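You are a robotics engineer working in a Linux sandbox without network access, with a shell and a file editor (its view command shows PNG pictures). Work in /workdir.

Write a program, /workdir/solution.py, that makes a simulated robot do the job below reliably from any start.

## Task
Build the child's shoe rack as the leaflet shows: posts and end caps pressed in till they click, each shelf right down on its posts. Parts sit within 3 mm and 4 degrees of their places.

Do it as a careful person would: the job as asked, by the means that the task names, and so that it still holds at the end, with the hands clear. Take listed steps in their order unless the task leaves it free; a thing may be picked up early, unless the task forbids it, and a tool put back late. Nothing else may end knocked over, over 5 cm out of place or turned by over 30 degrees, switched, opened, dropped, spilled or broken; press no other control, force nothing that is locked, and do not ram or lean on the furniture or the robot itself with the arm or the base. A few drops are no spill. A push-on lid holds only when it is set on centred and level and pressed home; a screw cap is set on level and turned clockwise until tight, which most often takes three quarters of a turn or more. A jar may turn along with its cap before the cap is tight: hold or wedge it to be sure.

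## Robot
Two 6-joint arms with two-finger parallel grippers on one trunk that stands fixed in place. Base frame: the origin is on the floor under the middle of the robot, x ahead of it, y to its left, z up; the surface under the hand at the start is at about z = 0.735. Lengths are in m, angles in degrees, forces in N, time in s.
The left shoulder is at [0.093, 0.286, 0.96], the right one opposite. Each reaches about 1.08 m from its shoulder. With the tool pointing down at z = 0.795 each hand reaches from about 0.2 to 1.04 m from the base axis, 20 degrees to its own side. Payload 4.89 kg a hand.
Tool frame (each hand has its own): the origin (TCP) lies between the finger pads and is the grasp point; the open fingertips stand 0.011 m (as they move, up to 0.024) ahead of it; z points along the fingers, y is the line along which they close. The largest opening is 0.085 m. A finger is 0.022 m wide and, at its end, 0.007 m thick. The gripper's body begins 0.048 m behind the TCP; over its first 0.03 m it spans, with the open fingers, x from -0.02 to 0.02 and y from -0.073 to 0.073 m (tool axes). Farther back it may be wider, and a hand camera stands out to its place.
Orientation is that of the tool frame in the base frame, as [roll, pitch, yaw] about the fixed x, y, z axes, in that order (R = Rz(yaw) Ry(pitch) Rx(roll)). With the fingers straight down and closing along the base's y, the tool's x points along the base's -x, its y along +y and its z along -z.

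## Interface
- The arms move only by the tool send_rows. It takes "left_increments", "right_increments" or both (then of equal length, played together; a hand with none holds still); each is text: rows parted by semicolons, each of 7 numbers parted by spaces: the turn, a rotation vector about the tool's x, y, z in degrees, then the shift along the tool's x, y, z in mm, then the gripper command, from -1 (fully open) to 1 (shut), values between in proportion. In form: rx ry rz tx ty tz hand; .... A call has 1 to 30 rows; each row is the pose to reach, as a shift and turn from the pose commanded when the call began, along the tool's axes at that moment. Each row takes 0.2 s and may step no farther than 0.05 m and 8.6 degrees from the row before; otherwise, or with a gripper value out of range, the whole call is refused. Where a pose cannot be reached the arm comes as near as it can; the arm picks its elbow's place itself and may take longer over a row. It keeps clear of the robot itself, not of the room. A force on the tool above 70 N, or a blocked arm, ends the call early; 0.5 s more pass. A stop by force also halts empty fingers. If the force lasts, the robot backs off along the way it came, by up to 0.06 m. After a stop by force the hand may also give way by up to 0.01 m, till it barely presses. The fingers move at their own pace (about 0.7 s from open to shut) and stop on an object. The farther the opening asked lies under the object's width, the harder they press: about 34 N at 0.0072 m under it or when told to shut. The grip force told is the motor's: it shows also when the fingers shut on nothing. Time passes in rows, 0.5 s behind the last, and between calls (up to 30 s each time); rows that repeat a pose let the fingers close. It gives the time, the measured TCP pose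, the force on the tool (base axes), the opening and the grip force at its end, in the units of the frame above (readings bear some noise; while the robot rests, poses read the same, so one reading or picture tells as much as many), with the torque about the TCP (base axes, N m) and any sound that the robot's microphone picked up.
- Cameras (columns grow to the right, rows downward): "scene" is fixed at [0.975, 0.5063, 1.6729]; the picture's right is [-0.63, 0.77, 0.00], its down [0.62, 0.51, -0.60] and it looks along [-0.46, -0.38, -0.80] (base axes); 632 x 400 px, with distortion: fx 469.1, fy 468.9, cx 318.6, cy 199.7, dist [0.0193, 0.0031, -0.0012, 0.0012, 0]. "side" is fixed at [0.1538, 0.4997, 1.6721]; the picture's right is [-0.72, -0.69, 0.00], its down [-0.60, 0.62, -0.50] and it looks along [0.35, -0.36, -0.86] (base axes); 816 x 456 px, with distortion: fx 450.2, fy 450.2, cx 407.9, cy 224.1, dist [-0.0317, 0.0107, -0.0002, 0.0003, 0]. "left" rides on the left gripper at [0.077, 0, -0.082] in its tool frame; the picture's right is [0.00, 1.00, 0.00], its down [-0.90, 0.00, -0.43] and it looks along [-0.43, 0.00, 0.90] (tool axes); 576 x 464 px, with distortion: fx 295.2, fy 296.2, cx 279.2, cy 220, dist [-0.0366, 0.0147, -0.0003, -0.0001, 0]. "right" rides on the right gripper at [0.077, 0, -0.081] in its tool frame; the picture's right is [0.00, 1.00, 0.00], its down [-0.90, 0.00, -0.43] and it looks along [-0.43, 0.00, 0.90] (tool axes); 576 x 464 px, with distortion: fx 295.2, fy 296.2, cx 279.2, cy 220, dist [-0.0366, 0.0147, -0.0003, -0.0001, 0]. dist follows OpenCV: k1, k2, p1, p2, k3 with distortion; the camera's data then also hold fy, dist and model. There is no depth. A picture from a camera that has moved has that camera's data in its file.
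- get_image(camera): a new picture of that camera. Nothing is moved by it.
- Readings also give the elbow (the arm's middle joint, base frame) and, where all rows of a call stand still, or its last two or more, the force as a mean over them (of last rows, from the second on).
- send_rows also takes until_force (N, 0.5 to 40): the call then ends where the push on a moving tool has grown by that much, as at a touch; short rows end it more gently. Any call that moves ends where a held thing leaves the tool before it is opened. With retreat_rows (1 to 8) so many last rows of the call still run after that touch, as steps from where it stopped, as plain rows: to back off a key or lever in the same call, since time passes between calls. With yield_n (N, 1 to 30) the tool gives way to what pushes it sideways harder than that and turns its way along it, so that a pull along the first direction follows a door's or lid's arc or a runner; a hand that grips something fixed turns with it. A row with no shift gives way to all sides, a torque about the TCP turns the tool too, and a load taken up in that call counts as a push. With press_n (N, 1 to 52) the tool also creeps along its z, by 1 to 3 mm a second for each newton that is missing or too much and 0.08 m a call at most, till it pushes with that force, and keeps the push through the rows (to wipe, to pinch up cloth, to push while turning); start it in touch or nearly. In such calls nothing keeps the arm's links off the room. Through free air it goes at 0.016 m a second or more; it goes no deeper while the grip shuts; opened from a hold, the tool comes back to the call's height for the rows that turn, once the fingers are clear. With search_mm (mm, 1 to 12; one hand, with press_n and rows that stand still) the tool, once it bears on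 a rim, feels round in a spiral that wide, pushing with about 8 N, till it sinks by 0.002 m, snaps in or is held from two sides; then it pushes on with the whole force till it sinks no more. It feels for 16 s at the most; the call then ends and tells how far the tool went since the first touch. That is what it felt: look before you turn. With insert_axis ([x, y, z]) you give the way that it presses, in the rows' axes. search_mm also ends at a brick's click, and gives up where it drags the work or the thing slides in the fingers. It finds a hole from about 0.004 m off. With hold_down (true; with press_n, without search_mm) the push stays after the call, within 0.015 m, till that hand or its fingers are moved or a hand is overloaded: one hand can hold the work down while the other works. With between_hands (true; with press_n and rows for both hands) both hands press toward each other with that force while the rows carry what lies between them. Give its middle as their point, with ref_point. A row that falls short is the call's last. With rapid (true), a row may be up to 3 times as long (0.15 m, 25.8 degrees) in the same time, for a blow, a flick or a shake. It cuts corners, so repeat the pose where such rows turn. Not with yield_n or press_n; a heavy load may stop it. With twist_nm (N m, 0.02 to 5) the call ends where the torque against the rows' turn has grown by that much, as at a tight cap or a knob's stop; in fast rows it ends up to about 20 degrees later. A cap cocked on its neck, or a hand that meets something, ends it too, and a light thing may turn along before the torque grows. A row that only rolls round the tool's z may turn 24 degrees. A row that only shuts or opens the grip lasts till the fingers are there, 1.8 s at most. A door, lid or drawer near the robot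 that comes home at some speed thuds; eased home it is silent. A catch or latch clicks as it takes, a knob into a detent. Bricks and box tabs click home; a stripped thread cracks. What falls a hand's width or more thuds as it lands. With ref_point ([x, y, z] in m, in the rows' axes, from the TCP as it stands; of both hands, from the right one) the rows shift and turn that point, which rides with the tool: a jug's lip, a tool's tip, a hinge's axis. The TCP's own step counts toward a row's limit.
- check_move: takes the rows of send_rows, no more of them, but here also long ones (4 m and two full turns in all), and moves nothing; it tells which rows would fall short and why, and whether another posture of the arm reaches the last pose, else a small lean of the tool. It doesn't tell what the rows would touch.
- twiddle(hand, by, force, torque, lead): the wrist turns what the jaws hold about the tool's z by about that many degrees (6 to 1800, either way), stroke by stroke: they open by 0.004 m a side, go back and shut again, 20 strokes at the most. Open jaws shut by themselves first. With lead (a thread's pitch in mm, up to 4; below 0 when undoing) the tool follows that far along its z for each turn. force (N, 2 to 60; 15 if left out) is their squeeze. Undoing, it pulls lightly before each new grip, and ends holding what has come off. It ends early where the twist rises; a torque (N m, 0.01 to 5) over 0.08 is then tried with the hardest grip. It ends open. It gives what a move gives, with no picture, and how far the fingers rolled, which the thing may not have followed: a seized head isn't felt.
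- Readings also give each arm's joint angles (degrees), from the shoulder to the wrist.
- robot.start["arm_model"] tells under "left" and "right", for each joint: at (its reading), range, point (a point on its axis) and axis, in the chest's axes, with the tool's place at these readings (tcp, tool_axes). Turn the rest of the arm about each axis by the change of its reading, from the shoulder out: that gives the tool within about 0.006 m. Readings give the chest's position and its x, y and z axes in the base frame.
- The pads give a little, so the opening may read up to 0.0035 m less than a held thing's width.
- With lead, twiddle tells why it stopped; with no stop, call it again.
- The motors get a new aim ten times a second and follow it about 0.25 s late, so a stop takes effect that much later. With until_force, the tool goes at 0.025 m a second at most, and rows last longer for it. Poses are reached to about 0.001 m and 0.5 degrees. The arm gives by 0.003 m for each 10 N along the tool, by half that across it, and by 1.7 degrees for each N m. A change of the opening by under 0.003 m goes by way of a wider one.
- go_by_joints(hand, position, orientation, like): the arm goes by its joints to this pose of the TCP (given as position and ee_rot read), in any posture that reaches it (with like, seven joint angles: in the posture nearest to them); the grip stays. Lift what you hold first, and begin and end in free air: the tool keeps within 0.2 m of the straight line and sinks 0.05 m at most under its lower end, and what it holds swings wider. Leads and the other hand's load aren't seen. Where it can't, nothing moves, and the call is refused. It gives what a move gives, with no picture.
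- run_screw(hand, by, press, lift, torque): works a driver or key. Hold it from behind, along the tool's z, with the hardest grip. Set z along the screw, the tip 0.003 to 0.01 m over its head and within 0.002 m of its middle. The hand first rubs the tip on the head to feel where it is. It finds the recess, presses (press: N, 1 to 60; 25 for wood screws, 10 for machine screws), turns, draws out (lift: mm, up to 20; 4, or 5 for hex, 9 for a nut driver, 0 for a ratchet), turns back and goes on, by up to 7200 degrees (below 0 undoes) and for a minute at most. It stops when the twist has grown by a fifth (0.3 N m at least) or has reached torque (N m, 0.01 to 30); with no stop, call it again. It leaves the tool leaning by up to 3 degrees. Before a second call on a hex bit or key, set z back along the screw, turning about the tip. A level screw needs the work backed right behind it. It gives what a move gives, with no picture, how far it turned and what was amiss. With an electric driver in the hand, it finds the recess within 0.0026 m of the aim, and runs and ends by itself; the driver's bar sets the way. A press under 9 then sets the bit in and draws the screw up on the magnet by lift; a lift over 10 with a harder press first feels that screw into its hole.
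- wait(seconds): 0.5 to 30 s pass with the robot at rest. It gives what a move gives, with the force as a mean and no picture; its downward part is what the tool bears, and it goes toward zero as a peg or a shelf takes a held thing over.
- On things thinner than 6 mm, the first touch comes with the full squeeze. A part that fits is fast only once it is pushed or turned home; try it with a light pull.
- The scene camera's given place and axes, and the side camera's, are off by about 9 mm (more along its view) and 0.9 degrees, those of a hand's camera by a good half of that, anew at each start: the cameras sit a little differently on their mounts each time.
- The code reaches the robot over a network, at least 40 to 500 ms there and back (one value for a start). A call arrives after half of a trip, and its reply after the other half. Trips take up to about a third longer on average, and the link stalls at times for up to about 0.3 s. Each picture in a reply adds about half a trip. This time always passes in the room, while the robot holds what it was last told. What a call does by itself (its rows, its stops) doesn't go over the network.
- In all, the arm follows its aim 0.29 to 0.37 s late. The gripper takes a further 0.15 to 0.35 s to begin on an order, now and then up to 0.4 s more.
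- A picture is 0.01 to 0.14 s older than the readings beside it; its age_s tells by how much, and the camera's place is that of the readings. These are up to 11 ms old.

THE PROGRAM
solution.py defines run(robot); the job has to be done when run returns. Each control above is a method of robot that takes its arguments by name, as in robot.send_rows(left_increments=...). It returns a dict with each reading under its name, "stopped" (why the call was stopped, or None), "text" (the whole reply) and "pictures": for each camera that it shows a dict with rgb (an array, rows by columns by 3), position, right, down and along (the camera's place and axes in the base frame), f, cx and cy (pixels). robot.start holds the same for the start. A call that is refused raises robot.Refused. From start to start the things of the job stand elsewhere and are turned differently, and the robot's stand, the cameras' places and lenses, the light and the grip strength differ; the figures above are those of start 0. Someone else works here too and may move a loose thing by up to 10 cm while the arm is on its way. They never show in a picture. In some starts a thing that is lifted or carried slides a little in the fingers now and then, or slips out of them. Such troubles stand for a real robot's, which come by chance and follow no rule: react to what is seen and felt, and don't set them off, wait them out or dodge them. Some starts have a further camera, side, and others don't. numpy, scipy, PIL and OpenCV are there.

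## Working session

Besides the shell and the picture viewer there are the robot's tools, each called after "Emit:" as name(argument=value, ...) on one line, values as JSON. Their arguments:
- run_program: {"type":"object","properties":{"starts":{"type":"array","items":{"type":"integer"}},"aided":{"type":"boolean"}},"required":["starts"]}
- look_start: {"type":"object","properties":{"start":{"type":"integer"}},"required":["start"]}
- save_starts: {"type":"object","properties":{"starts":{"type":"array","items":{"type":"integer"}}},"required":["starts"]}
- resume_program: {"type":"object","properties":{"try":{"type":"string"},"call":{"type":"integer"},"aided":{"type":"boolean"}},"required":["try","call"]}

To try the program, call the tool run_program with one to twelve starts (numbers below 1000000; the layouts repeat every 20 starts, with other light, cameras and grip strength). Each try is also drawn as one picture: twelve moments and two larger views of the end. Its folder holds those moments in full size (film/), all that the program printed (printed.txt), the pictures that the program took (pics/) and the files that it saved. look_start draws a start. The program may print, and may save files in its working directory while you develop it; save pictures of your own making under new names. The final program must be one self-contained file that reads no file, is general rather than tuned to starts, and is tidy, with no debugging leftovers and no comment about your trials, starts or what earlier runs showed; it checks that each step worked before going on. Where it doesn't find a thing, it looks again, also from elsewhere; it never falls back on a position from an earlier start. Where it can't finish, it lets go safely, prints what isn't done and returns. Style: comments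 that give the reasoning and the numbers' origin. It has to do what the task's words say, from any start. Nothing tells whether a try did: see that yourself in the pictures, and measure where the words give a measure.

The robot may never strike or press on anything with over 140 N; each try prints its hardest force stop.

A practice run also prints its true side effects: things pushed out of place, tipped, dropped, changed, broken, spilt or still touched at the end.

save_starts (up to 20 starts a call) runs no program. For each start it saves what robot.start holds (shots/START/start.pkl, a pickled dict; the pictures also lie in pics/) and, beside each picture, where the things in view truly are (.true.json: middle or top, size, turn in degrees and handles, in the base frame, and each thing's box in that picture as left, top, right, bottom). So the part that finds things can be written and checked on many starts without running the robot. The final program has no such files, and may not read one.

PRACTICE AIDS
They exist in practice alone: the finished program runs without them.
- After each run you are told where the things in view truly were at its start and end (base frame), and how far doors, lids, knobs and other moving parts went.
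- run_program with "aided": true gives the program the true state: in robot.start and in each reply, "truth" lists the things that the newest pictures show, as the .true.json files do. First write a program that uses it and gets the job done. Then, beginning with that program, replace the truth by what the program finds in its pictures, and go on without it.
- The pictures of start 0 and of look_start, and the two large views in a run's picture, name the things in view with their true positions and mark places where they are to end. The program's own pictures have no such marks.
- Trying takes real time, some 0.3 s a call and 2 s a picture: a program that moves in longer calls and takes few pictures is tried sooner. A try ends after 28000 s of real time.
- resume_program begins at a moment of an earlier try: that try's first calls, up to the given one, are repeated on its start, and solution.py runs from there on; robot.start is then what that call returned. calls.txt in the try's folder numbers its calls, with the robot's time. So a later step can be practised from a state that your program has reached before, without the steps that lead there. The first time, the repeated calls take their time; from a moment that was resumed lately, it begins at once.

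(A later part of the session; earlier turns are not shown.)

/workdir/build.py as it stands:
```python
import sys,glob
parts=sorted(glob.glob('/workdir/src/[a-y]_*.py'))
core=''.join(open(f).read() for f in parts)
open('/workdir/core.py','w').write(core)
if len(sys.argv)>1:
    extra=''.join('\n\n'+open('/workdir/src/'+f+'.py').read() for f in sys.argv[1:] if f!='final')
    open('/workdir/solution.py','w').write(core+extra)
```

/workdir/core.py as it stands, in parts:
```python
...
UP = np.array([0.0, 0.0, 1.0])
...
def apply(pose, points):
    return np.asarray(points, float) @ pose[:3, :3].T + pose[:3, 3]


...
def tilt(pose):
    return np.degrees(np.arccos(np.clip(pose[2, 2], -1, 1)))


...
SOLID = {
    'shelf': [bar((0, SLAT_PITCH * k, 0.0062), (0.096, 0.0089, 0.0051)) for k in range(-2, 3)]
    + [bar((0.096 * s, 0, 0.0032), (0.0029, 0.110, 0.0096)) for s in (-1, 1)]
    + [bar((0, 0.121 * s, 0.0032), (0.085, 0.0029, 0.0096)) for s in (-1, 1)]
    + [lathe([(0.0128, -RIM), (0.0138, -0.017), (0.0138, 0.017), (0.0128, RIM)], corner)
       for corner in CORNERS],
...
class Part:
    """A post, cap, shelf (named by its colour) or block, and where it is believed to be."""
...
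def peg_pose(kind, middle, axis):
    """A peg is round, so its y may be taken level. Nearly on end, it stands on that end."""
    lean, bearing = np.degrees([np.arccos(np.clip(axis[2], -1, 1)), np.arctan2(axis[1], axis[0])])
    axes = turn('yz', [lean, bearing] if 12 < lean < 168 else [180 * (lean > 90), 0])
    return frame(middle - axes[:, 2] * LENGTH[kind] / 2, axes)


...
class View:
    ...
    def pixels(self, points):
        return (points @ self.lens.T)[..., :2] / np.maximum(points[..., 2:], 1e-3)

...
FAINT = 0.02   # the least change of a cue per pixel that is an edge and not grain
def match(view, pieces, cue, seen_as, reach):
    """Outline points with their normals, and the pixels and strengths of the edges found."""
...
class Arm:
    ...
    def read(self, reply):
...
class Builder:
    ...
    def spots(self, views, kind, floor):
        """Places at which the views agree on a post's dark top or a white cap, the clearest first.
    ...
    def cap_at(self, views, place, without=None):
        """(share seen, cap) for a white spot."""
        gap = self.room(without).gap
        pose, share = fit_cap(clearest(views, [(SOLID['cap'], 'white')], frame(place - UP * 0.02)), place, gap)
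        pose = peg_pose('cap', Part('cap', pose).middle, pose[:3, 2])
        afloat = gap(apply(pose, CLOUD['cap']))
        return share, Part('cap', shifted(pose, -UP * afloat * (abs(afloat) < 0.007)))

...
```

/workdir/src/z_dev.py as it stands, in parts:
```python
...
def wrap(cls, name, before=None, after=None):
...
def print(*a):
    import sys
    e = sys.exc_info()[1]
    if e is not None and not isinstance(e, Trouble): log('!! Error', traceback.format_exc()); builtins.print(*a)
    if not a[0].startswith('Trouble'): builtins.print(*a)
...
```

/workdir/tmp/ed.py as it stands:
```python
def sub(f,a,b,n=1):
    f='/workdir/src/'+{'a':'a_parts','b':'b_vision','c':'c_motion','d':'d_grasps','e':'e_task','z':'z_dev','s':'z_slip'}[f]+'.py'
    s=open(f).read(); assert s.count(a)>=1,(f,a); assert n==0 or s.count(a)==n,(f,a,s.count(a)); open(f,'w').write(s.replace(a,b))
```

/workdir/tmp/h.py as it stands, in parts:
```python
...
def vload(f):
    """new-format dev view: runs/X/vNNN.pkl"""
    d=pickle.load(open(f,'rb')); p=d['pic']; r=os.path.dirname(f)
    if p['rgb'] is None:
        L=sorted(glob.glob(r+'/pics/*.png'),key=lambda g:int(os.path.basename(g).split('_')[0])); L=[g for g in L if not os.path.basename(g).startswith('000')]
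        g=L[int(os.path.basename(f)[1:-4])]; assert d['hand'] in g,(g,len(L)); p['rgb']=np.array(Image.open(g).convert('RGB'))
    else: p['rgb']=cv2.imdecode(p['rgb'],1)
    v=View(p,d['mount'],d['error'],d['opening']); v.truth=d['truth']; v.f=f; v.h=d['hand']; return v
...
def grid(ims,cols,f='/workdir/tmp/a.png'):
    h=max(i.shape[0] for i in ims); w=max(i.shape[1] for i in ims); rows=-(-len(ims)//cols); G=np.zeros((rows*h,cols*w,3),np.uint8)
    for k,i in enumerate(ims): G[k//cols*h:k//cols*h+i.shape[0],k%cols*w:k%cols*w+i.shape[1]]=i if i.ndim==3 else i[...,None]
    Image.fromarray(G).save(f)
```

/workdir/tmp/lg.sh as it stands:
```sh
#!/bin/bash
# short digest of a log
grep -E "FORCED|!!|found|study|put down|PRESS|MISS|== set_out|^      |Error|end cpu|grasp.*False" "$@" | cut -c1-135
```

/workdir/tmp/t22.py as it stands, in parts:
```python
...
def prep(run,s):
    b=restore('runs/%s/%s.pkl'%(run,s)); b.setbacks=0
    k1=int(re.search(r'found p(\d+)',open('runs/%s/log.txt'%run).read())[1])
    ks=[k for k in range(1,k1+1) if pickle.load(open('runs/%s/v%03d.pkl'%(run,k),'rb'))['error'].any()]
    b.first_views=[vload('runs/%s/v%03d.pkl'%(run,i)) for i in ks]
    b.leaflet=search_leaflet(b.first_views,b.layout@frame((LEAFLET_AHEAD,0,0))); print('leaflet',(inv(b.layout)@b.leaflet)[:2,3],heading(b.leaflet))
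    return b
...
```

```bash
cd /workdir && cat > tmp/e8.py <<'EOF'
from ed import sub
sub('z',"wrap(Builder, 'inspect', lambda b: b.arm.grip, lambda b, s, r: log","wrap(Builder, 'inspect', lambda b, *a: b.arm.grip, lambda b, s, r, *a: log")
sub('z',"builtins.print(traceback.format_exc()[-400:])","builtins.print(traceback.format_exc()[-100:])")
EOF
tmp/r tmp/e8.py; python3 build.py z_dev z_slip; python3 -m pyflakes core.py 2>&1 | head
```

```text
python3.13: No module named pyflakes
```

Emit:
run_program(starts=[14], aided=true)

```text
start 14: the program ran to its end; ended at 2193 s after 1182 calls; force stops 0; side effects: none; picture: runs/022_start14/film.png
truly, at the start (base frame, m): blue rack shelf middle [0.607, 0.047, 0.761], turned -89.0 degrees; yellow rack shelf middle [0.497, 0.348, 0.761], turned -89.0 degrees; red rack shelf middle [0.506, -0.257, 0.761], turned -89.0 degrees; steel post middle [0.674, 0.411, 0.817], turned -89.0 degrees; steel post middle [0.675, 0.359, 0.817], turned -89.0 degrees; steel post middle [0.676, 0.307, 0.817], turned -89.0 degrees; steel post middle [0.677, 0.255, 0.817], turned -89.0 degrees; steel post middle [0.683, -0.159, 0.817], turned -89.0 degrees; steel post middle [0.684, -0.211, 0.817], turned -89.0 degrees; steel post middle [0.684, -0.263, 0.817], turned -89.0 degrees; steel post middle [0.685, -0.315, 0.817], turned -89.0 degrees; end cap middle [0.412, 0.154, 0.758], turned 1.0 degrees; end cap middle [0.431, 0.074, 0.758], turned -89.0 degrees; end cap middle [0.432, 0.014, 0.758], turned -89.0 degrees; end cap middle [0.45, -0.082, 0.758], turned -146.0 degrees; post block middle [0.675, 0.333, 0.754], turned -89.0 degrees
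truly, at the end (base frame, m): blue rack shelf middle [0.606, 0.047, 0.761], turned -89.0 degrees; yellow rack shelf middle [0.606, 0.047, 0.905], turned -89.0 degrees; red rack shelf middle [0.606, 0.047, 1.049], turned -89.0 degrees; steel post middle [0.509, 0.167, 0.977], turned -89.0 degrees; steel post middle [0.701, 0.169, 0.977], turned -89.0 degrees; steel post middle [0.509, 0.166, 0.833], turned -84.0 degrees; steel post middle [0.701, 0.169, 0.833], turned -89.0 degrees; steel post middle [0.704, -0.073, 0.833], turned -89.0 degrees; steel post middle [0.512, -0.075, 0.833], turned -89.0 degrees; steel post middle [0.704, -0.073, 0.977], turned -87.0 degrees; steel post middle [0.512, -0.075, 0.977], turned -89.0 degrees; end cap middle [0.701, 0.169, 1.067], turned 1.0 degrees; end cap middle [0.511, -0.075, 1.067], turned -87.0 degrees; end cap middle [0.703, -0.073, 1.067], turned -89.0 degrees; end cap middle [0.493, 0.279, 0.756], turned 63.0 degrees
Not fitted: cap
103:F-post; 233:F-post; 303:F-red; 356:F-cap; 434:F-cap; 520:a cap is nowhere to be seen; 570:a cap is nowhere to be seen; 620:a cap is nowhere to be seen; 670:a cap is nowhere to be seen; 720:a cap is nowhere to be seen; 770:a cap is nowhere to be seen; 820:a cap is nowhere to be seen
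```

```bash
cd /workdir; tmp/lg.sh runs/022_start14/log.txt
```

```text
  62.5 #42   found p18 cpu 8 missing 0 0
 164.3 #103 FORCED post [ 42.1 234.   63.9]
 190.9 #122   found p40 cpu 11 missing 0 0 
      post [576.1 290.5 777.9] yaw 3.7 tilt 67.5 vs truth [-2.9 -0.5 -1.1] tilt 113
 190.9 #122 == set_out level 0 3
 213.2 #131   study p44 post [588.1 292.4 769. ] yaw 2.6 tilt 68.8 vs truth [  9.1   1.4 -10. ] tilt 113
 237.7 #142   put down post [761.8 350.2 804.9] yaw 1.0 tilt 0.0 vs truth [ 3.8  9.2 -0.1] tilt 180
 274.2 #164   PRESS short -1.2 
 387.4 #233 FORCED post [  95.6 -121.9  193.5]
 398.5 #237   put down post [ 772.9 -250.9  804.9] yaw 1.0 tilt 0.0 vs truth [ 0.9  0.1 -0.1] tilt 0
 424.3 #255   found p75 cpu 6 missing 0 0 
      post [ 772.6 -251.1  804.8] yaw 0.0 tilt 0.0 vs truth [ 0.6 -0.1 -0.2] tilt 0
 507.0 #303 FORCED red [-103.8 -301.5  280.8]
 535.4 #322   found p95 cpu 4 missing 0 0
 599.7 #356 FORCED cap [-158.7 -125.2  215.4]
 689.7 #408   found p128 cpu 24 missing 0 1
 745.9 #434 FORCED cap [-176.1   29.5  284.3]
 838.2 #486   found p158 cpu 25 missing 0 1
 908.8 #520 !! step: a cap is nowhere to be seen (pic 166, share 0.85)
1001.5 #570   found p190 cpu 27 missing 0 1
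1001.5 #570 !! step: a cap is nowhere to be seen (pic 190, share 0.20)
1101.1 #620   found p214 cpu 26 missing 0 1
1101.1 #620 !! step: a cap is nowhere to be seen (pic 214, share 0.24)
1197.2 #670   found p238 cpu 25 missing 0 1
1197.2 #670 !! step: a cap is nowhere to be seen (pic 238, share 0.16)
1296.8 #720   found p262 cpu 26 missing 0 1
1296.8 #720 !! step: a cap is nowhere to be seen (pic 262, share 0.30)
1394.8 #770   found p286 cpu 25 missing 0 1
1394.8 #770 !! step: a cap is nowhere to be seen (pic 286, share 0.18)
1491.7 #820   found p310 cpu 26 missing 0 1
1491.7 #820 !! step: a cap is nowhere to be seen (pic 310, share 0.22)
1588.8 #870   found p334 cpu 25 missing 0 1
1588.8 #870 !! step: a cap is nowhere to be seen (pic 334, share 0.14)
1685.3 #920   found p358 cpu 25 missing 0 1
1685.3 #920 !! step: a cap is nowhere to be seen (pic 358, share 0.22)
1778.5 #970   found p382 cpu 25 missing 0 1
1778.5 #970 !! step: a cap is nowhere to be seen (pic 382, share 0.20)
1871.8 #1020   found p406 cpu 25 missing 0 1
1871.8 #1020 !! step: a cap is nowhere to be seen (pic 406, share 0.17)
1965.3 #1070   found p430 cpu 25 missing 0 1
1965.3 #1070 !! step: a cap is nowhere to be seen (pic 430, share 0.21)
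2058.9 #1120   found p454 cpu 25 missing 0 1
2058.9 #1120 !! step: a cap is nowhere to be seen (pic 454, share 0.26)
2136.4 #1162   found p474 cpu 16 missing 0 0 
      cap [490.5  74.7 761. ] yaw 172.8 tilt 75.7 vs truth [ 3.5 -0.3  3. ] tilt 180
2136.4 #1162 == set_out level 2 11
2158.0 #1168   study p477 cap [486.4  74.6 757.6] yaw 180.0 tilt 180.0 vs truth [-0.6 -0.4 -0.4] tilt 180
2188.2 #1180   put down cap [485.7 286.6 763.1] yaw 159.5 tilt 90.2 vs truth [-7.3  7.6  7.1] tilt 74
2192.8 #1182 end cpu 437
```

```bash
cd /workdir && cat > tmp/t27.py <<'EOF'
from h import *
run='runs/022_start14'
P=np.array([.487,.075,.758]); ims=[]
for k in range(167,191):
    v=vload(f'{run}/v{k:03d}.pkl'); u,w=v.pixels(apply(v.eye,P)).astype(int)
    im=cv2.copyMakeBorder(np.clip(v.rgb,0,255).astype(np.uint8),400,400,400,400,0)
    c=im[w+360:w+440,u+360:u+440] if -300<u<900 and -300<w<800 else np.zeros((80,80,3),np.uint8)
    c=cv2.resize(c,None,fx=2,fy=2,interpolation=cv2.INTER_CUBIC); cv2.putText(c,str(k),(2,12),0,.4,(0,255,0)); ims.append(c)
grid(ims,8)
EOF
tmp/r tmp/t27.py
```

```text
(no output)
```

View /workdir/tmp/a.png

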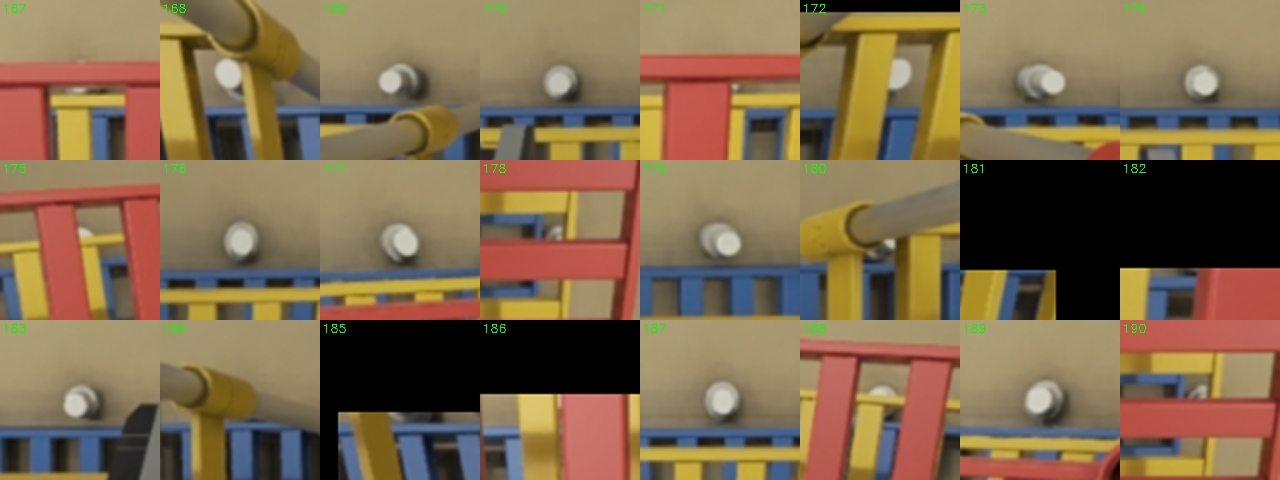

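```bash
cd /workdir && ls runs/022_start14/s*.pkl | tr '\n' ' '; cat > tmp/t28.py <<'EOF'
sys.argv=['x']; exec(open('tmp/t22.py').read())
run='022_start14'; b=prep(run,'s520')
for ks in (range(167,175),list(range(167,175))+list(range(179,187))):
  V=[vload(f'runs/{run}/v{k:03d}.pkl') for k in ks]
  for pl in b.spots(V,'cap',0)[:6]:
    s,c=b.cap_at(V,pl); print(pl*1e3,round(s,2),c.middle*1e3,tilt(c.pose))
V=[vload(f'runs/{run}/v{k:03d}.pkl') for k in range(167,175)]
P=Part('cap',peg_pose('cap',np.array([.487,.075,.758]),-UP))
for v in V:
    r=[]
    for cue in ('white','any'):
        pts,n,goal,st=match(v,SOLID['cap'],cue,v.eye@P.pose,2); px=v.pixels(apply(v.eye@P.pose,pts)); r+=[len(st),np.mean((st>FAINT)&(abs(((px-goal)*n).sum(1))<1)).round(2)]
    print(r)
EOF
tmp/r tmp/t28.py; sed -n '/#131/,/#165/p' runs/022_start14/log.txt | cut -c1-170;  sed -n '/#222/,/#237/p' runs/022_start14/log.txt | cut -c1-170
```

```text
runs/022_start14/s005.pkl runs/022_start14/s042.pkl runs/022_start14/s057.pkl runs/022_start14/s075.pkl runs/022_start14/s092.pkl runs/022_start14/s1020.pkl runs/022_start14/s105.pkl runs/022_start14/s1070.pkl runs/022_start14/s1120.pkl runs/022_start14/s1162.pkl runs/022_start14/s122.pkl runs/022_start14/s142.pkl runs/022_start14/s164.pkl runs/022_start14/s185.pkl runs/022_start14/s200.pkl runs/022_start14/s219.pkl runs/022_start14/s238.pkl runs/022_start14/s255.pkl runs/022_start14/s274.pkl runs/022_start14/s289.pkl runs/022_start14/s305.pkl runs/022_start14/s322.pkl runs/022_start14/s346.pkl runs/022_start14/s358.pkl runs/022_start14/s408.pkl runs/022_start14/s424.pkl runs/022_start14/s436.pkl runs/022_start14/s486.pkl runs/022_start14/s502.pkl runs/022_start14/s520.pkl runs/022_start14/s570.pkl runs/022_start14/s620.pkl runs/022_start14/s670.pkl runs/022_start14/s720.pkl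 runs/022_start14/s770.pkl runs/022_start14/s820.pkl runs/022_start14/s870.pkl runs/022_start14/s920.pkl runs/022_start14/s970.pkl leaflet [ 0.19 -0.07] 9.958969021533083
[487.52  75.5  774.89] 0.38 [490.25  77.78 773.98] 72.42700070235564
[487.52  57.5  798.89] 0.27 [489.56  54.94 797.85] 0.0
[761.52 -56.5  746.89] 0.21 [761.58 -61.32 749.64] 0.0
[487.52  75.5  774.89] 0.55 [490.93  74.35 760.46] 74.1561152620816
[ 739.52 -110.5   758.89] 0.33 [ 742.78 -112.92  753.4 ] 90.04844436698522
[ 761.52 -118.5   746.89] 0.24 [ 761.26 -119.52  749.64] 180.0
[ 741.52 -146.5   758.89] 0.27 [ 741.19 -148.71  752.73] 73.3632423975287
[743.52 -44.5  758.89] 0.19 [739.52 -46.22 757.64] 180.0
[485.52  59.5  798.89] 0.26 [484.24  57.21 794.67] 90.17102358834407
[33, np.float64(0.12), 33, np.float64(0.27)]
[44, np.float64(0.48), 44, np.float64(0.52)]
[37, np.float64(0.54), 37, np.float64(0.49)]
[29, np.float64(0.69), 29, np.float64(0.62)]
[38, np.float64(0.13), 38, np.float64(0.21)]
[47, np.float64(0.43), 47, np.float64(0.43)]
[37, np.float64(0.76), 37, np.float64(0.73)]
[34, np.float64(0.76), 34, np.float64(0.68)]
 213.2 #131   study p44 post [588.1 292.4 769. ] yaw 2.6 tilt 68.8 vs truth [  9.1   1.4 -10. ] tilt 113
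 213.2 #131   grasp left [-0.  13.8  2.6] slant 55 at [ -6.6   0.  124.6] way (4, array([-7.2, -2.1, 44.6])) w 36 cpu 0.7
 220.9 #135   settle 2 miss 0.6
 234.7 #140     l [759.4 344.7 865.2] [-0.2, 0.2, -0.1] 0.018 4 stopped in row 
 237.7 #142   put down post [761.8 350.2 804.9] yaw 1.0 tilt 0.0 vs truth [ 3.8  9.2 -0.1] tilt 180
 237.7 #142 == fit_peg level 0 3
 237.7 #142   grasp left [0. 0. 1.] slant 0 at [  0.   0. 125.] way (1, array([ 0.,  0., 50.])) w 36 cpu 0.1
 240.8 #144   locate p45 1.00 post [758.5 340.6 805.1] yaw 0.0 tilt 0.0 vs truth [ 0.5 -0.4  0.1] tilt 180
 240.8 #144   grasp left [0. 0. 0.] slant 0 at [  0.   0. 125.] way (1, array([ 0.,  0., 50.])) w 36 cpu 0.0
 242.8 #146   locate p46 1.00 post [758.2 340.7 805.4] yaw 0.0 tilt 0.0 vs truth [ 0.2 -0.3  0.4] tilt 180
 244.5 #147   settle 1 miss 0.5
 244.5 #148   locate p47 1.00 post [757.9 340.8 805.5] yaw 0.0 tilt 0.0 vs truth [-0.1 -0.2  0.5] tilt 180
 254.6 #153   held p48 0.89 d [ 0.4 -0.3  0.1] post [529.4 166.1 877.5] yaw 0.0 tilt 0.6 vs truth [0.4 0.1 0.5] tilt 180 
 254.6 #153   rack p48 0.82 d [-0.5  0.   0.3] blue [606.3  46.3 762.2] yaw 0.7 tilt 0.0 vs truth [ 0.3 -0.7  1.2] tilt 0
 256.9 #154   settle 1 miss 0.5
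 256.9 #155   held p49 0.93 d [ 0.1 -0.1  0.3] post [508.6 165.6 854.6] yaw 0.0 tilt 0.0 vs truth [ 0.6 -0.4 -0.4] tilt 180 
 260.4 #156     l [508.3 166.5 887.4] [1.2, -0.7, 0.8] 0.0186 10 stopped in row 
 261.8 #157     l [508.6 166.4 887.4] [0.0, -0.9, 1.5] 0.0186 13 stopped in row 
 261.8 #157   push short -1.1  
 267.7 #161   settle 1 miss 1.1
 272.9 #163     l [513.4 165.6 927.1] [-1.3, 1.3, 6.6] 0.0 30 stopped in row 
 274.2 #164   PRESS short -1.2 
 274.2 #164 == fit_shelf level 0 4
 276.3 #166   rack p50 0.87 d [0.1 0.2 0.8] blue [606.4  46.5 763. ] yaw 0.8 tilt 0.0 vs truth [ 0.4 -0.5  2. ] tilt 0
 279.4 #168   locate p51 0.85 yellow [497.  348.5 762.6] yaw 0.9 tilt 0.0 vs truth [-0.  -0.5  1.6] tilt 0
 279.4 #168   grasp left [0.  0.  0.9] slant 0 at [ 0.   0.  12.2] way (1, array([ 0.,  0., 50.])) w 29 cpu 0.1
 281.6 #170   locate p52 0.81 yellow [497.1 348.3 762.3] yaw 0.9 tilt 0.0 vs truth [ 0.1 -0.7  1.3] tilt 0
 283.3 #171   settle 1 miss 0.8
 283.3 #172   locate p53 0.83 yellow [497.  348.4 762.2] yaw 0.9 tilt 0.0 vs truth [ 0.  -0.6  1.2] tilt 0
 295.0 #177   held p54 0.88 d [-0.3 -0.3  0.1] yellow [609.   46.7 951.4] yaw 0.8 tilt 0.4 vs truth [-0.  -0.3  1.4] tilt 0 
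 295.0 #177   rack p54 0.81 d [-0.4 -0.2  0.1] blue [606.   46.2 763.1] yaw 0.7 tilt 0.0 vs truth [ 0.  -0.8  2.1] tilt 0
 297.8 #178   settle 1 miss 0.9
 297.8 #179   held p55 0.86 d [-0.  0. -0.] yellow [606.2  47.  927.4] yaw 0.9 tilt 0.2 vs truth [0.2 0.  1.4] tilt 0 
 302.0 #180     l [605.3  47.2 918.2] [-0.5, -0.5, 0.9] 0.0176 10 stopped in row 
 303.6 #181     l [605.5  47.1 918.2] [-1.0, 1.0, 1.2] 0.0176 13 stopped in row 
 303.6 #181   push short -0.7  
 308.9 #185 == fit_peg level 1 4
 308.9 #185   grasp left [0. 0. 0.] slant 0 at [  0.   0. 125.] way (1, array([ 0.,  0., 50.])) w 36 cpu 0.0
 312.1 #187   locate p57 1.00 post [675.  359.1 818.1] yaw 0.0 tilt 0.0 vs truth [-0.   0.1  1.1] tilt 0
 313.6 #188   settle 1 miss 0.6
 313.6 #189   locate p58 1.00 post [674.8 359.  818.2] yaw 0.0 tilt 0.0 vs truth [-0.2 -0.   1.2] tilt 0
 323.6 #194   held p59 0.98 d [ 0.  -0.6  0. ] post [ 720.5  168.2 1024.6] yaw -0.0 tilt 0.2 vs truth [-0.5 -0.8  1.6] tilt 0 
 323.6 #194   rack p59 0.81 d [ 0.9 -0.1 -0.8] yellow [606.9  46.1 906.3] yaw 0.8 tilt 0.0 vs truth [-0.1 -0.9  1.3] tilt 0
 327.0 #196   settle 2 miss 0.4
 327.0 #197   held p60 0.90 d [ 0.2 -0.1 -0.1] post [701.3 168.7 997.9] yaw -0.0 tilt 0.2 vs truth [-0.7 -0.3  1.9] tilt 0 
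 330.4 #198     l [ 702.5  169.  1033.5] [0.5, 0.1, 1.4] 0.0187 10 stopped in row snap
 330.4 #198   push short 0.0 snap 
 333.6 #200 == fit_peg level 1 5
 333.6 #200   grasp left [0. 0. 0.] slant 0 at [  0.   0. 125.] way (1, array([ 0.,  0., 50.])) w 36 cpu 0.1
 337.2 #202   locate p61 1.00 post [674.  411.2 818.6] yaw 0.0 tilt 0.0 vs truth [0.  0.2 1.6] tilt 0
 338.8 #203   settle 1 miss 0.7
 338.8 #204   locate p62 0.98 post [673.9 411.3 818.7] yaw 0.0 tilt 0.0 vs truth [-0.1  0.3  1.7] tilt 0
 349.5 #209   held p63 0.98 d [ 0.1 -0.6  0.8] post [ 529.4  164.5 1022. ] yaw -0.0 tilt 0.4 vs truth [-0.6 -0.5  1. ] tilt 0 
 349.5 #209   rack p63 0.78 d [-0.3  0.5 -0.3] yellow [606.6  46.6 905.9] yaw 0.7 tilt 0.0 vs truth [-0.4 -0.4  0.9] tilt 0
 357.6 #215   settle 6 miss 0.7
 357.6 #216   held p64 0.93 d [-0.2  0.1  0.2] post [508.4 165.8 997.5] yaw -0.0 tilt 0.2 vs truth [-0.6 -0.2  1.5] tilt 0 
 361.0 #217     l [ 509.   165.8 1033.1] [0.5, -0.6, 1.7] 0.0187 10 stopped in row snap
 361.0 #217   push short 0.0 snap 
 364.0 #219 == fit_peg level 1 6
 366.3 #220   grasp right [0. 0. 0.] slant 0 at [  0.   0. 125.] way (1, array([ 0.,  0., 50.])) w 36 cpu 0.1
 369.0 #222   locate p65 1.00 post [ 685.8 -262.5  816.1] yaw 0.0 tilt 0.0 vs truth [ 1.8  0.5 -0.9] tilt 0
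 371.9 #224   settle 2 miss 0.3
 371.9 #225   locate p66 0.98 post [ 685.9 -262.8  816.1] yaw 0.0 tilt 0.0 vs truth [ 1.9  0.2 -0.9] tilt 0
 382.1 #230   held p67 0.78 d [ 0.6  0.3 -1. ] post [ 722.8  -73.  1023.4] yaw 0.0 tilt 0.4 vs truth [ 0.8  0.  -0.6] tilt 0 
 382.1 #230   rack p67 0.88 d [ 0.6  0.  -0.8] yellow [607.2  46.6 905.1] yaw 0.9 tilt 0.0 vs truth [ 1.2 -0.4  0.1] tilt 0
 387.4 #233 FORCED post [  95.6 -121.9  193.5]
 395.6 #235     r [ 773.4 -250.8  879.5] [-0.2, -0.4, 0.6] 0.0188 4 stopped in row 
 398.5 #237   put down post [ 772.9 -250.9  804.9] yaw 1.0 tilt 0.0 vs truth [ 0.9  0.1 -0.1] tilt 0
 400.6 #238 == search level 1 6
 424.3 #255   rack p75 0.80 d [-0.7 -0.6  1. ] yellow [606.5  46.1 906.1] yaw 0.9 tilt 0.0 vs truth [ 0.5 -0.9  1.1] tilt 0
 424.3 #255   found p75 cpu 6 missing 0 0 
      post [ 772.6 -251.1  804.8] yaw 0.0 tilt 0.0 vs truth [ 0.6 -0.1 -0.2] tilt 0
 424.3 #255 == fit_peg level 1 6
 432.0 #256   grasp right [0. 0. 0.] slant 0 at [  0.   0. 125.] way (1, array([ 0.,  0., 50.])) w 36 cpu 0.1
 435.1 #258   locate p76 1.00 post [ 773.  -250.9  804.8] yaw 0.0 tilt 0.0 vs truth [ 1.   0.1 -0.2] tilt 0
 439.8 #262   settle 4 miss 0.4
 439.8 #263   locate p77 0.87 post [ 773.1 -250.7  804.7] yaw 0.0 tilt 0.0 vs truth [ 1.1  0.3 -0.3] tilt 0
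 449.8 #268   held p78 0.98 d [-0.3  0.3 -0.1] post [ 724.   -72.7 1022.3] yaw -0.0 tilt 0.4 vs truth [ 1.   0.3 -0.7] tilt 0 
 449.8 #268   rack p78 0.87 d [ 0.4  0.4 -0.8] yellow [606.9  46.5 905.2] yaw 0.9 tilt 0.0 vs truth [ 0.9 -0.5  0.2] tilt 0
 453.1 #270   settle 2 miss 0.2
 453.1 #271   held p79 0.91 d [ 0.1 -0.   0.2] post [704.5 -73.1 996.8] yaw -0.0 tilt 0.1 vs truth [ 1.5 -0.1 -1.2] tilt 0 
 456.7 #272     r [ 705.1  -73.2 1031.5] [-0.6, 0.5, 1.0] 0.019 10 stopped in row snap
 456.7 #272   push short -0.6 snap 
 459.6 #274 == fit_peg level 1 7
 459.6 #274   grasp right [0. 0. 0.] slant 0 at [  0.   0. 125.] way (1, array([ 0.,  0., 50.])) w 36 cpu 0.1
 463.3 #276   locate p80 1.00 post [ 687.2 -314.5  815.4] yaw 0.0 tilt 0.0 vs truth [ 2.2  0.5 -1.6] tilt 0
 464.8 #277   settle 1 miss 0.8
 464.8 #278   locate p81 1.00 post [ 687.1 -314.4  815.5] yaw 0.0 tilt 0.0 vs truth [ 2.1  0.6 -1.5] tilt 0
 475.5 #283   held p82 0.85 d [ 1.2  0.7 -1.4] post [ 531.9  -74.9 1021.9] yaw -0.0 tilt 0.1 vs truth [ 0.9  0.1 -1.1] tilt 0 
 475.5 #283   rack p82 0.85 d [-0.   0.3 -0.7] yellow [606.9  46.8 904.5] yaw 0.7 tilt 0.0 vs truth [ 0.9 -0.2 -0.5] tilt 0
 478.9 #285   settle 2 miss 0.5
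 478.9 #286   held p83 0.83 d [ 0.1 -0.1 -0.1] post [511.9 -75.3 996.5] yaw -0.0 tilt 0.1 vs truth [ 0.9  0.7 -0.5] tilt 0 
 482.2 #287     r [ 513.3  -75.6 1030.9] [0.4, -0.7, 0.8] 0.0188 10 stopped in row snap
 482.2 #287   push short 0.7 snap 
 485.2 #289 == fit_shelf level 1 8
 487.4 #291   rack p84 0.81 d [-0.3 -0.5  0.3] yellow [606.6  46.3 904.8] yaw 0.7 tilt 0.0 vs truth [ 0.6 -0.7 -0.2] tilt 0
 490.7 #293   locate p85 0.94 red [ 507.2 -257.6  760.9] yaw 0.9 tilt 0.0 vs truth [ 1.2 -0.6 -0.1] tilt 0
 490.7 #293   grasp right [0.  0.  0.9] slant 0 at [ 0.   0.  12.2] way (1, array([ 0.,  0., 50.])) w 29 cpu 0.1
 492.9 #295   locate p86 0.89 red [ 507.6 -257.5  760.6] yaw 0.9 tilt 0.0 vs truth [ 1.6 -0.5 -0.4] tilt 0
 494.6 #296   settle 1 miss 0.4
 494.6 #297   locate p87 0.87 red [ 507.7 -257.5  760.8] yaw 0.9 tilt 0.0 vs truth [ 1.7 -0.5 -0.2] tilt 0
 505.3 #302     r [ 509.3 -255.8 1028.4] [-0.5, 0.5, -0.1] 0.0261 None  thud
 507.0 #303 FORCED red [-103.8 -301.5  280.8]
 510.0 #305 == search level 1 8
 535.4 #322   rack p95 0.78 d [-0.4 -0.2  1.2] yellow [606.2  46.1 906. ] yaw 0.7 tilt 0.0 vs truth [ 0.2 -0.9  1. ] tilt 0
 535.4 #322   found p95 cpu 4 missing 0 0
 535.4 #322 == fit_shelf level 1 8
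 544.6 #325   rack p96 0.81 d [ 0.5  0.3 -0.9] yellow [606.7  46.4 905.2] yaw 0.7 tilt 0.0 vs truth [ 0.7 -0.6  0.2] tilt 0
 548.0 #327   locate p97 0.92 red [ 508.6 -255.7  760.8] yaw 0.9 tilt 0.0 vs truth [ 0.6  0.3 -0.2] tilt 0
 548.0 #327   grasp right [0.  0.  0.9] slant 0 at [ 0.   0.  12.2] way (1, array([ 0.,  0., 50.])) w 29 cpu 0.1
 550.2 #329   locate p98 0.87 red [ 508.8 -255.5  760.8] yaw 0.8 tilt 0.0 vs truth [ 0.8  0.5 -0.2] tilt 0
 554.2 #332   settle 3 miss 0.4
 554.2 #333   locate p99 0.85 red [ 508.9 -255.6  760.5] yaw 0.8 tilt 0.0 vs truth [ 0.9  0.4 -0.5] tilt 0
 567.2 #338   held p100 0.94 d [-0.2  0.2 -0.5] red [ 605.    48.8 1090.2] yaw 1.1 tilt 0.5 vs truth [1.  0.8 0.2] tilt 0 
 567.2 #338   rack p100 0.77 d [ 0.   0.3 -0.2] yellow [606.8  46.7 905. ] yaw 0.8 tilt 0.0 vs truth [ 0.8 -0.3 -0. ] tilt 0
 570.2 #339   settle 1 miss 0.7
 570.2 #340   held p101 0.94 d [-0.  0. -0.] red [ 606.9   47.4 1069.4] yaw 0.6 tilt 0.1 vs truth [1.9 0.4 0.4] tilt 0 
 574.3 #341     r [ 607.8   47.6 1062.1] [-1.0, -0.6, 1.0] 0.0177 10 stopped in row 
 576.0 #342     r [ 607.9   47.6 1062.1] [0.0, -0.2, 1.7] 0.0177 13 stopped in row 
 576.0 #342   push short 0.5  
 581.2 #346 == fit_peg level 2 8
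 581.2 #346   grasp right [  0. -15.   0.] slant 15 at [-5.2  0.  39.8] way (1, array([ 0.,  0., 50.])) w 40 cpu 0.1
 585.3 #348   locate p103 0.96 cap [451.1 -82.3 757.6] yaw 0.0 tilt 0.0 vs truth [ 1.1 -0.3 -0.4] tilt 0
 587.1 #349   settle 1 miss 0.4
 587.1 #350   locate p104 0.95 cap [451.  -82.1 757.7] yaw 0.0 tilt 0.0 vs truth [ 1.  -0.1 -0.3] tilt 0
 598.0 #355     r [446.1 -80.6 990.9] [-0.2, 0.4, -0.2] 0.0363 None  thud
 599.7 #356 FORCED cap [-158.7 -125.2  215.4]
 602.9 #358 == search level 2 8
 626.8 #375   rack p112 0.82 d [-0.1  0.6  0.8] red [ 606.7   47.3 1049.8] yaw 0.6 tilt 0.0 vs truth [0.7 0.3 0.8] tilt 0
 674.3 #400   rack p124 0.83 d [ 0.1  0.  -0.2] red [ 606.8   47.3 1049.5] yaw 0.5 tilt 0.0 vs truth [0.8 0.3 0.5] tilt 0
 689.7 #408   found p128 cpu 24 missing 0 1
 689.7 #408 == fit_peg level 2 8
 689.7 #408   grasp right [ 0.  0. 30.] slant 0 at [ 0.   0.  40.5] way (1, array([ 0.,  0., 50.])) w 40 cpu 0.1
 701.5 #410   locate p129 0.92 cap [433.5  14.6 757.5] yaw 0.0 tilt 0.0 vs truth [ 1.5  0.6 -0.5] tilt 0
 703.0 #411   settle 1 miss 0.4
 703.0 #412   locate p130 0.93 cap [433.4  14.8 757.5] yaw 0.0 tilt 0.0 vs truth [ 1.4  0.8 -0.5] tilt 0
 716.4 #417   held p131 0.79 d [ 0.2  0.1 -0.3] cap [ 720.4  -65.7 1110.2] yaw 0.0 tilt 0.1 vs truth [ 1.4  0.3 -0.8] tilt 1 
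 716.4 #417   rack p131 0.96 d [ 0.5  0.5 -0.7] red [ 607.4   47.8 1048.9] yaw 0.6 tilt 0.0 vs truth [ 1.4  0.8 -0.1] tilt 0
 720.7 #420   settle 3 miss 0.5
 720.7 #421   held p132 0.81 d [ 0.3 -0.2 -0.2] cap [ 704.2  -72.7 1086. ] yaw 0.0 tilt 0.0 vs truth [ 1.2  0.3 -1. ] tilt 1 
 724.0 #422     r [ 704.4  -71.1 1092. ] [0.0, -0.5, -1.0] 0.0274 10 stopped in row snap
 724.0 #422   push short 1.0 snap 
 727.0 #424 == fit_peg level 2 9
 727.0 #424   grasp right [  0. -15.   0.] slant 15 at [-5.2  0.  39.8] way (1, array([ 0.,  0., 50.])) w 40 cpu 0.2
 731.2 #426   locate p133 0.96 cap [432.6  74.5 757.8] yaw 0.0 tilt 0.0 vs truth [ 1.6  0.5 -0.2] tilt 0
 732.8 #427   settle 1 miss 0.5
 732.8 #428   locate p134 1.00 cap [432.4  74.8 757.8] yaw 0.0 tilt 0.0 vs truth [ 1.4  0.8 -0.2] tilt 0
 744.4 #433     r [ 425.2   74.2 1060.5] [0.1, 0.4, 0.2] 0.0361 None  thud
 745.9 #434 FORCED cap [-176.1   29.5  284.3]
 748.6 #436 == search level 2 9
 774.5 #453   rack p142 0.77 d [-0.6 -0.6  0.8] red [ 606.7   47.2 1049.6] yaw 0.7 tilt 0.0 vs truth [ 0.7 -0.8  0.6] tilt 0
 822.8 #478   rack p154 0.81 d [ 0.   0.3 -0.3] red [ 606.8   47.5 1049.4] yaw 0.6 tilt 0.0 vs truth [ 0.8 -0.5  0.4] tilt 0
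 838.2 #486   found p158 cpu 25 missing 0 1
 838.2 #486 == fit_peg level 2 9
 838.2 #486   grasp right [  0. -15.   0.] slant 15 at [-5.2  0.  39.8] way (1, array([ 0.,  0., 50.])) w 40 cpu 0.1
 851.2 #488   locate p159 0.98 cap [430.4  74.  757.8] yaw 0.0 tilt 0.0 vs truth [ 1.4 -0.  -0.2] tilt 0
 852.8 #489   settle 1 miss 0.5
 852.8 #490   locate p160 0.97 cap [430.5  74.1 757.8] yaw 0.0 tilt 0.0 vs truth [ 1.5  0.1 -0.2] tilt 0
 864.9 #495   held p161 0.73 d [ 0.2 -0.  -1.2] cap [ 530.   -73.7 1109.9] yaw -0.0 tilt 0.1 vs truth [ 0.   0.3 -0.1] tilt 0 
 864.9 #495   rack p161 0.91 d [ 0.2  0.3 -0.6] red [ 607.    47.8 1048.8] yaw 0.7 tilt 0.0 vs truth [ 1.  -0.2 -0.2] tilt 0
 869.2 #498   settle 3 miss 0.4
 869.2 #499   held p162 0.86 d [0.  0.1 0.2] cap [ 511.9  -74.1 1085. ] yaw 0.0 tilt 0.1 vs truth [-0.1 -0.1 -0. ] tilt 0 
 872.5 #500     r [ 507.4  -74.2 1092. ] [0.3, -0.6, -0.7] 0.0281 10 stopped in row snap
 872.5 #500   push short 1.3 snap 
 875.6 #502 == fit_peg level 2 10
 877.9 #503   grasp left [0. 0. 0.] slant 0 at [ 0.   0.  40.5] way (1, array([ 0.,  0., 50.])) w 40 cpu 0.1
 881.9 #505   locate p163 0.93 cap [412.8 153.9 757.9] yaw 0.0 tilt 0.0 vs truth [ 0.8 -0.1 -0.1] tilt 0
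 884.8 #507   settle 2 miss 0.5
 884.8 #508   locate p164 0.91 cap [412.4 153.9 758.2] yaw 0.0 tilt 0.0 vs truth [ 0.4 -0.1  0.2] tilt 0
 899.1 #514   held p165 0.92 d [ 0.5 -0.2 -1.1] cap [ 721.8  168.4 1109.8] yaw -0.0 tilt 0.0 vs truth [-0.2 -0.6  0.8] tilt 0 
 899.1 #514   rack p165 0.91 d [-1.1 -0.6  1.4] red [ 606.    47.1 1050.2] yaw 0.7 tilt 0.0 vs truth [-0.  -0.9  1.2] tilt 0
 902.5 #516   settle 2 miss 0.2
 902.5 #517   held p166 0.85 d [ 0.3 -0.1 -0.5] cap [ 700.2  168.8 1087.6] yaw -0.0 tilt 0.0 vs truth [-0.8 -0.2  0.6] tilt 0 
 905.8 #518     l [ 701.4  169.4 1092. ] [-0.1, 0.3, -0.7] 0.028 10 stopped in row snap
 905.8 #518   push short 0.7 snap 
 908.8 #520 !! step: a cap is nowhere to be seen (pic 166, share 0.85)
 908.8 #520 == search level 2 11
 936.1 #537   rack p174 0.77 d [ 0.6 -0.2 -0.5] red [ 606.6   46.9 1049.7] yaw 0.5 tilt 0.0 vs truth [ 0.6 -0.1  0.7] tilt 0
 985.0 #562   rack p186 0.77 d [ 0.1  0.2 -0.3] red [ 606.7   47.1 1049.4] yaw 0.4 tilt 0.0 vs truth [0.7 0.1 0.4] tilt 0
1001.5 #570   found p190 cpu 27 missing 0 1
1001.5 #570 !! step: a cap is nowhere to be seen (pic 190, share 0.20)
1001.5 #570 == search level 2 11
1036.8 #587   rack p198 0.75 d [-0.  -0.1  0.2] red [ 606.6   47.  1049.7] yaw 0.6 tilt 0.0 vs truth [0.6 0.  0.7] tilt 0
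1084.4 #612   rack p210 0.79 d [-0.4  0.1 -0.1] red [ 606.2   47.1 1049.6] yaw 0.5 tilt 0.0 vs truth [0.2 0.1 0.6] tilt 0
1101.1 #620   found p214 cpu 26 missing 0 1
1101.1 #620 !! step: a cap is nowhere to be seen (pic 214, share 0.24)
1101.1 #620 == search level 2 11
1134.2 #637   rack p222 0.75 d [ 0.6 -0.1  0.1] red [ 606.8   47.  1049.7] yaw 0.5 tilt 0.0 vs truth [ 0.8 -0.   0.7] tilt 0
1181.3 #662   rack p234 0.77 d [-0.3  0.1 -0. ] red [ 606.5   47.1 1049.7] yaw 0.5 tilt 0.0 vs truth [0.5 0.1 0.7] tilt 0
1197.2 #670   found p238 cpu 25 missing 0 1
1197.2 #670 !! step: a cap is nowhere to be seen (pic 238, share 0.16)
1197.2 #670 == search level 2 11
1231.6 #687   rack p246 0.74 d [ 0.2 -0.2  0.1] red [ 606.7   46.9 1049.8] yaw 0.5 tilt 0.0 vs truth [ 0.7 -0.1  0.8] tilt 0
1280.2 #712   rack p258 0.79 d [-0.   0.3 -0.5] red [ 606.7   47.2 1049.3] yaw 0.4 tilt 0.0 vs truth [0.7 0.2 0.3] tilt 0
1296.8 #720   found p262 cpu 26 missing 0 1
1296.8 #720 !! step: a cap is nowhere to be seen (pic 262, share 0.30)
1296.8 #720 == search level 2 11
1331.1 #737   rack p270 0.73 d [-0.2 -0.3  0.5] red [ 606.6   46.9 1049.8] yaw 0.5 tilt 0.0 vs truth [ 0.6 -0.1  0.8] tilt 0
1378.8 #762   rack p282 0.79 d [-0.1  0.  -0.1] red [ 606.5   47.  1049.7] yaw 0.5 tilt 0.0 vs truth [ 0.5 -0.   0.7] tilt 0
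1394.8 #770   found p286 cpu 25 missing 0 1
1394.8 #770 !! step: a cap is nowhere to be seen (pic 286, share 0.18)
1394.8 #770 == search level 2 11
1429.0 #787   rack p294 0.77 d [ 0.1 -0.1  0.2] red [ 606.5   46.9 1049.8] yaw 0.6 tilt 0.0 vs truth [ 0.5 -0.1  0.8] tilt 0
1476.0 #812   rack p306 0.77 d [-0.1  0.1 -0. ] red [ 606.4   47.  1049.8] yaw 0.6 tilt 0.0 vs truth [0.4 0.  0.8] tilt 0
1491.7 #820   found p310 cpu 26 missing 0 1
1491.7 #820 !! step: a cap is nowhere to be seen (pic 310, share 0.22)
1491.7 #820 == search level 2 11
1524.3 #837   rack p318 0.76 d [ 0.2 -0.1 -0.2] red [ 606.6   46.9 1049.7] yaw 0.5 tilt 0.0 vs truth [ 0.6 -0.1  0.7] tilt 0
1573.4 #862   rack p330 0.81 d [ 0.   0.2 -0.4] red [ 606.6   47.2 1049.3] yaw 0.4 tilt 0.0 vs truth [0.6 0.2 0.3] tilt 0
1588.8 #870   found p334 cpu 25 missing 0 1
1588.8 #870 !! step: a cap is nowhere to be seen (pic 334, share 0.14)
1588.8 #870 == search level 2 11
1622.8 #887   rack p342 0.72 d [-0.2 -0.2  0.7] red [ 606.4   47.  1050. ] yaw 0.5 tilt 0.0 vs truth [ 0.4 -0.   1. ] tilt 0
1669.1 #912   rack p354 0.76 d [-0.1  0.1 -0.1] red [ 606.3   47.1 1049.9] yaw 0.5 tilt 0.0 vs truth [0.3 0.1 0.9] tilt 0
1685.3 #920   found p358 cpu 25 missing 0 1
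1685.3 #920 !! step: a cap is nowhere to be seen (pic 358, share 0.22)
1685.3 #920 == search level 2 11
1717.5 #937   rack p366 0.73 d [ 0.3 -0.1 -0.3] red [ 606.6   47.  1049.6] yaw 0.6 tilt 0.0 vs truth [ 0.6 -0.   0.6] tilt 0
1762.9 #962   rack p378 0.76 d [-0.3  0.1 -0.1] red [ 606.4   47.1 1049.6] yaw 0.5 tilt 0.0 vs truth [0.4 0.1 0.6] tilt 0
1778.5 #970   found p382 cpu 25 missing 0 1
1778.5 #970 !! step: a cap is nowhere to be seen (pic 382, share 0.20)
1778.5 #970 == search level 2 11
1810.5 #987   rack p390 0.74 d [ 0.2 -0.3  0.1] red [ 606.6   46.8 1049.7] yaw 0.5 tilt 0.0 vs truth [ 0.6 -0.2  0.7] tilt 0
1856.1 #1012   rack p402 0.76 d [-0.3  0.1 -0.1] red [ 606.3   46.9 1049.6] yaw 0.5 tilt 0.0 vs truth [ 0.3 -0.1  0.6] tilt 0
1871.8 #1020   found p406 cpu 25 missing 0 1
1871.8 #1020 !! step: a cap is nowhere to be seen (pic 406, share 0.17)
1871.8 #1020 == search level 2 11
1904.0 #1037   rack p414 0.78 d [ 0.3 -0.1 -0. ] red [ 606.6   46.9 1049.6] yaw 0.5 tilt 0.0 vs truth [ 0.6 -0.1  0.6] tilt 0
1949.4 #1062   rack p426 0.80 d [-0.2  0.2  0. ] red [ 606.5   47.  1049.6] yaw 0.5 tilt 0.0 vs truth [0.5 0.  0.6] tilt 0
1965.3 #1070   found p430 cpu 25 missing 0 1
1965.3 #1070 !! step: a cap is nowhere to be seen (pic 430, share 0.21)
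1965.3 #1070 == search level 2 11
1997.5 #1087   rack p438 0.74 d [0.2 0.1 0. ] red [ 606.7   47.1 1049.7] yaw 0.5 tilt 0.0 vs truth [0.7 0.1 0.7] tilt 0
2043.0 #1112   rack p450 0.78 d [-0.1  0.  -0.3] red [ 606.6   47.1 1049.4] yaw 0.3 tilt 0.0 vs truth [0.6 0.1 0.4] tilt 0
2058.9 #1120   found p454 cpu 25 missing 0 1
2058.9 #1120 !! step: a cap is nowhere to be seen (pic 454, share 0.26)
2058.9 #1120 == search level 2 11
2091.5 #1137   rack p462 0.77 d [ 0.2 -0.2  0.4] red [ 606.9   46.9 1049.8] yaw 0.5 tilt 0.0 vs truth [ 0.9 -0.1  0.8] tilt 0
2136.4 #1162   rack p474 0.79 d [-0.3  0.1 -0.1] red [ 606.6   47.  1049.7] yaw 0.5 tilt 0.0 vs truth [ 0.6 -0.   0.7] tilt 0
2136.4 #1162   found p474 cpu 16 missing 0 0 
      cap [490.5  74.7 761. ] yaw 172.8 tilt 75.7 vs truth [ 3.5 -0.3  3. ] tilt 180
2136.4 #1162 == set_out level 2 11
2158.0 #1168   study p477 cap [486.4  74.6 757.6] yaw 180.0 tilt 180.0 vs truth [-0.6 -0.4 -0.4] tilt 180
2158.0 #1168   grasp left [  0. -45.  -0.] slant 135 at [14.8 -0.  -7.8] way (4, array([ 0.,  0., 48.])) w 40 cpu 0.2
2164.5 #1172   settle 2 miss 0.2
2185.2 #1178     l [507.8 286.4 777.8] [0.1, -0.1, 0.0] 0.0186 4 stopped in row 
2188.2 #1180   put down cap [485.7 286.6 763.1] yaw 159.5 tilt 90.2 vs truth [-7.3  7.6  7.1] tilt 74
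2192.8 #1182 end cpu 437
 369.0 #222   locate p65 1.00 post [ 685.8 -262.5  816.1] yaw 0.0 tilt 0.0 vs truth [ 1.8  0.5 -0.9] tilt 0
 371.9 #224   settle 2 miss 0.3
 371.9 #225   locate p66 0.98 post [ 685.9 -262.8  816.1] yaw 0.0 tilt 0.0 vs truth [ 1.9  0.2 -0.9] tilt 0
 382.1 #230   held p67 0.78 d [ 0.6  0.3 -1. ] post [ 722.8  -73.  1023.4] yaw 0.0 tilt 0.4 vs truth [ 0.8  0.  -0.6] tilt 0 
 382.1 #230   rack p67 0.88 d [ 0.6  0.  -0.8] yellow [607.2  46.6 905.1] yaw 0.9 tilt 0.0 vs truth [ 1.2 -0.4  0.1] tilt 0
 387.4 #233 FORCED post [  95.6 -121.9  193.5]
 395.6 #235     r [ 773.4 -250.8  879.5] [-0.2, -0.4, 0.6] 0.0188 4 stopped in row 
 398.5 #237   put down post [ 772.9 -250.9  804.9] yaw 1.0 tilt 0.0 vs truth [ 0.9  0.1 -0.1] tilt 0
```

```bash
cd /workdir && for f in runs/0{18,19,20,22}_*/log.txt; do awk -v f=$f '/held p.* post/{t=$0} /held p.* (cap|yellow|red)/{t=""} /push short/{ if(t!=""){ n=split(t,a,"tilt "); print (a[n]+0>90?"flipped":"normal"), ($0~/snap/?"snap":($0~/MISS/?"miss":"silent")), (a[n]+0>90 || $0!~/snap|MISS/ ? f" "$2" "$5:"")}}' $f; done | sort | uniq -c; grep -A12 "#154 " runs/022_start14/calls.txt 2>/dev/null | head -3; sed -n 155,165p runs/022_start14/calls.txt | cut -c1-150
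```

```text
      1 flipped silent runs/020_start10/log.txt #140 -1.1
      1 flipped silent runs/020_start12/log.txt #113 -1.1
      1 flipped silent runs/020_start3/log.txt #138 -2.7
      1 flipped silent runs/022_start14/log.txt #157 -1.1
     12 normal miss 
      1 normal silent runs/020_start14/log.txt #276 2.7
      1 normal silent runs/020_start2/log.txt #319 -12.1
    102 normal snap 
155 257.1 s get_image
156 260.4 s send_rows
157 261.8 s send_rows
158 263.3 s send_rows
159 264.8 s send_rows
160 266.6 s send_rows
161 267.7 s send_rows
162 270.8 s send_rows
163 272.9 s send_rows
164 274.2 s send_rows
165 276.3 s send_rows
```

```bash
cd /workdir && cat > tmp/t29.py <<'EOF'
from h import *
run='runs/022_start14'; ims=[]
def crop(k,P,r,s):
    v=vload(f'{run}/v{k:03d}.pkl'); u,w=v.pixels(apply(v.eye,np.array(P))).astype(int)
    im=cv2.copyMakeBorder(np.clip(v.rgb*1.3,0,255).astype(np.uint8),400,400,400,400,0)
    c=cv2.resize(im[w+400-r:w+400+r,u+400-r:u+400+r],(330,330),interpolation=cv2.INTER_CUBIC); cv2.putText(c,str(k),(2,12),0,.4,(0,255,0)); ims.append(c)
crop(47,(.758,.341,.85),75,0); crop(58,(.675,.359,.86),75,0); crop(48,(.5294,.166,.85),75,0); crop(59,(.7205,.168,1.0),75,0)
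for k in (41,42,43,44): crop(k,(.579,.291,.779),110,0)
grid(ims,4)
EOF
tmp/r tmp/t29.py
```

```text
(no output)
```

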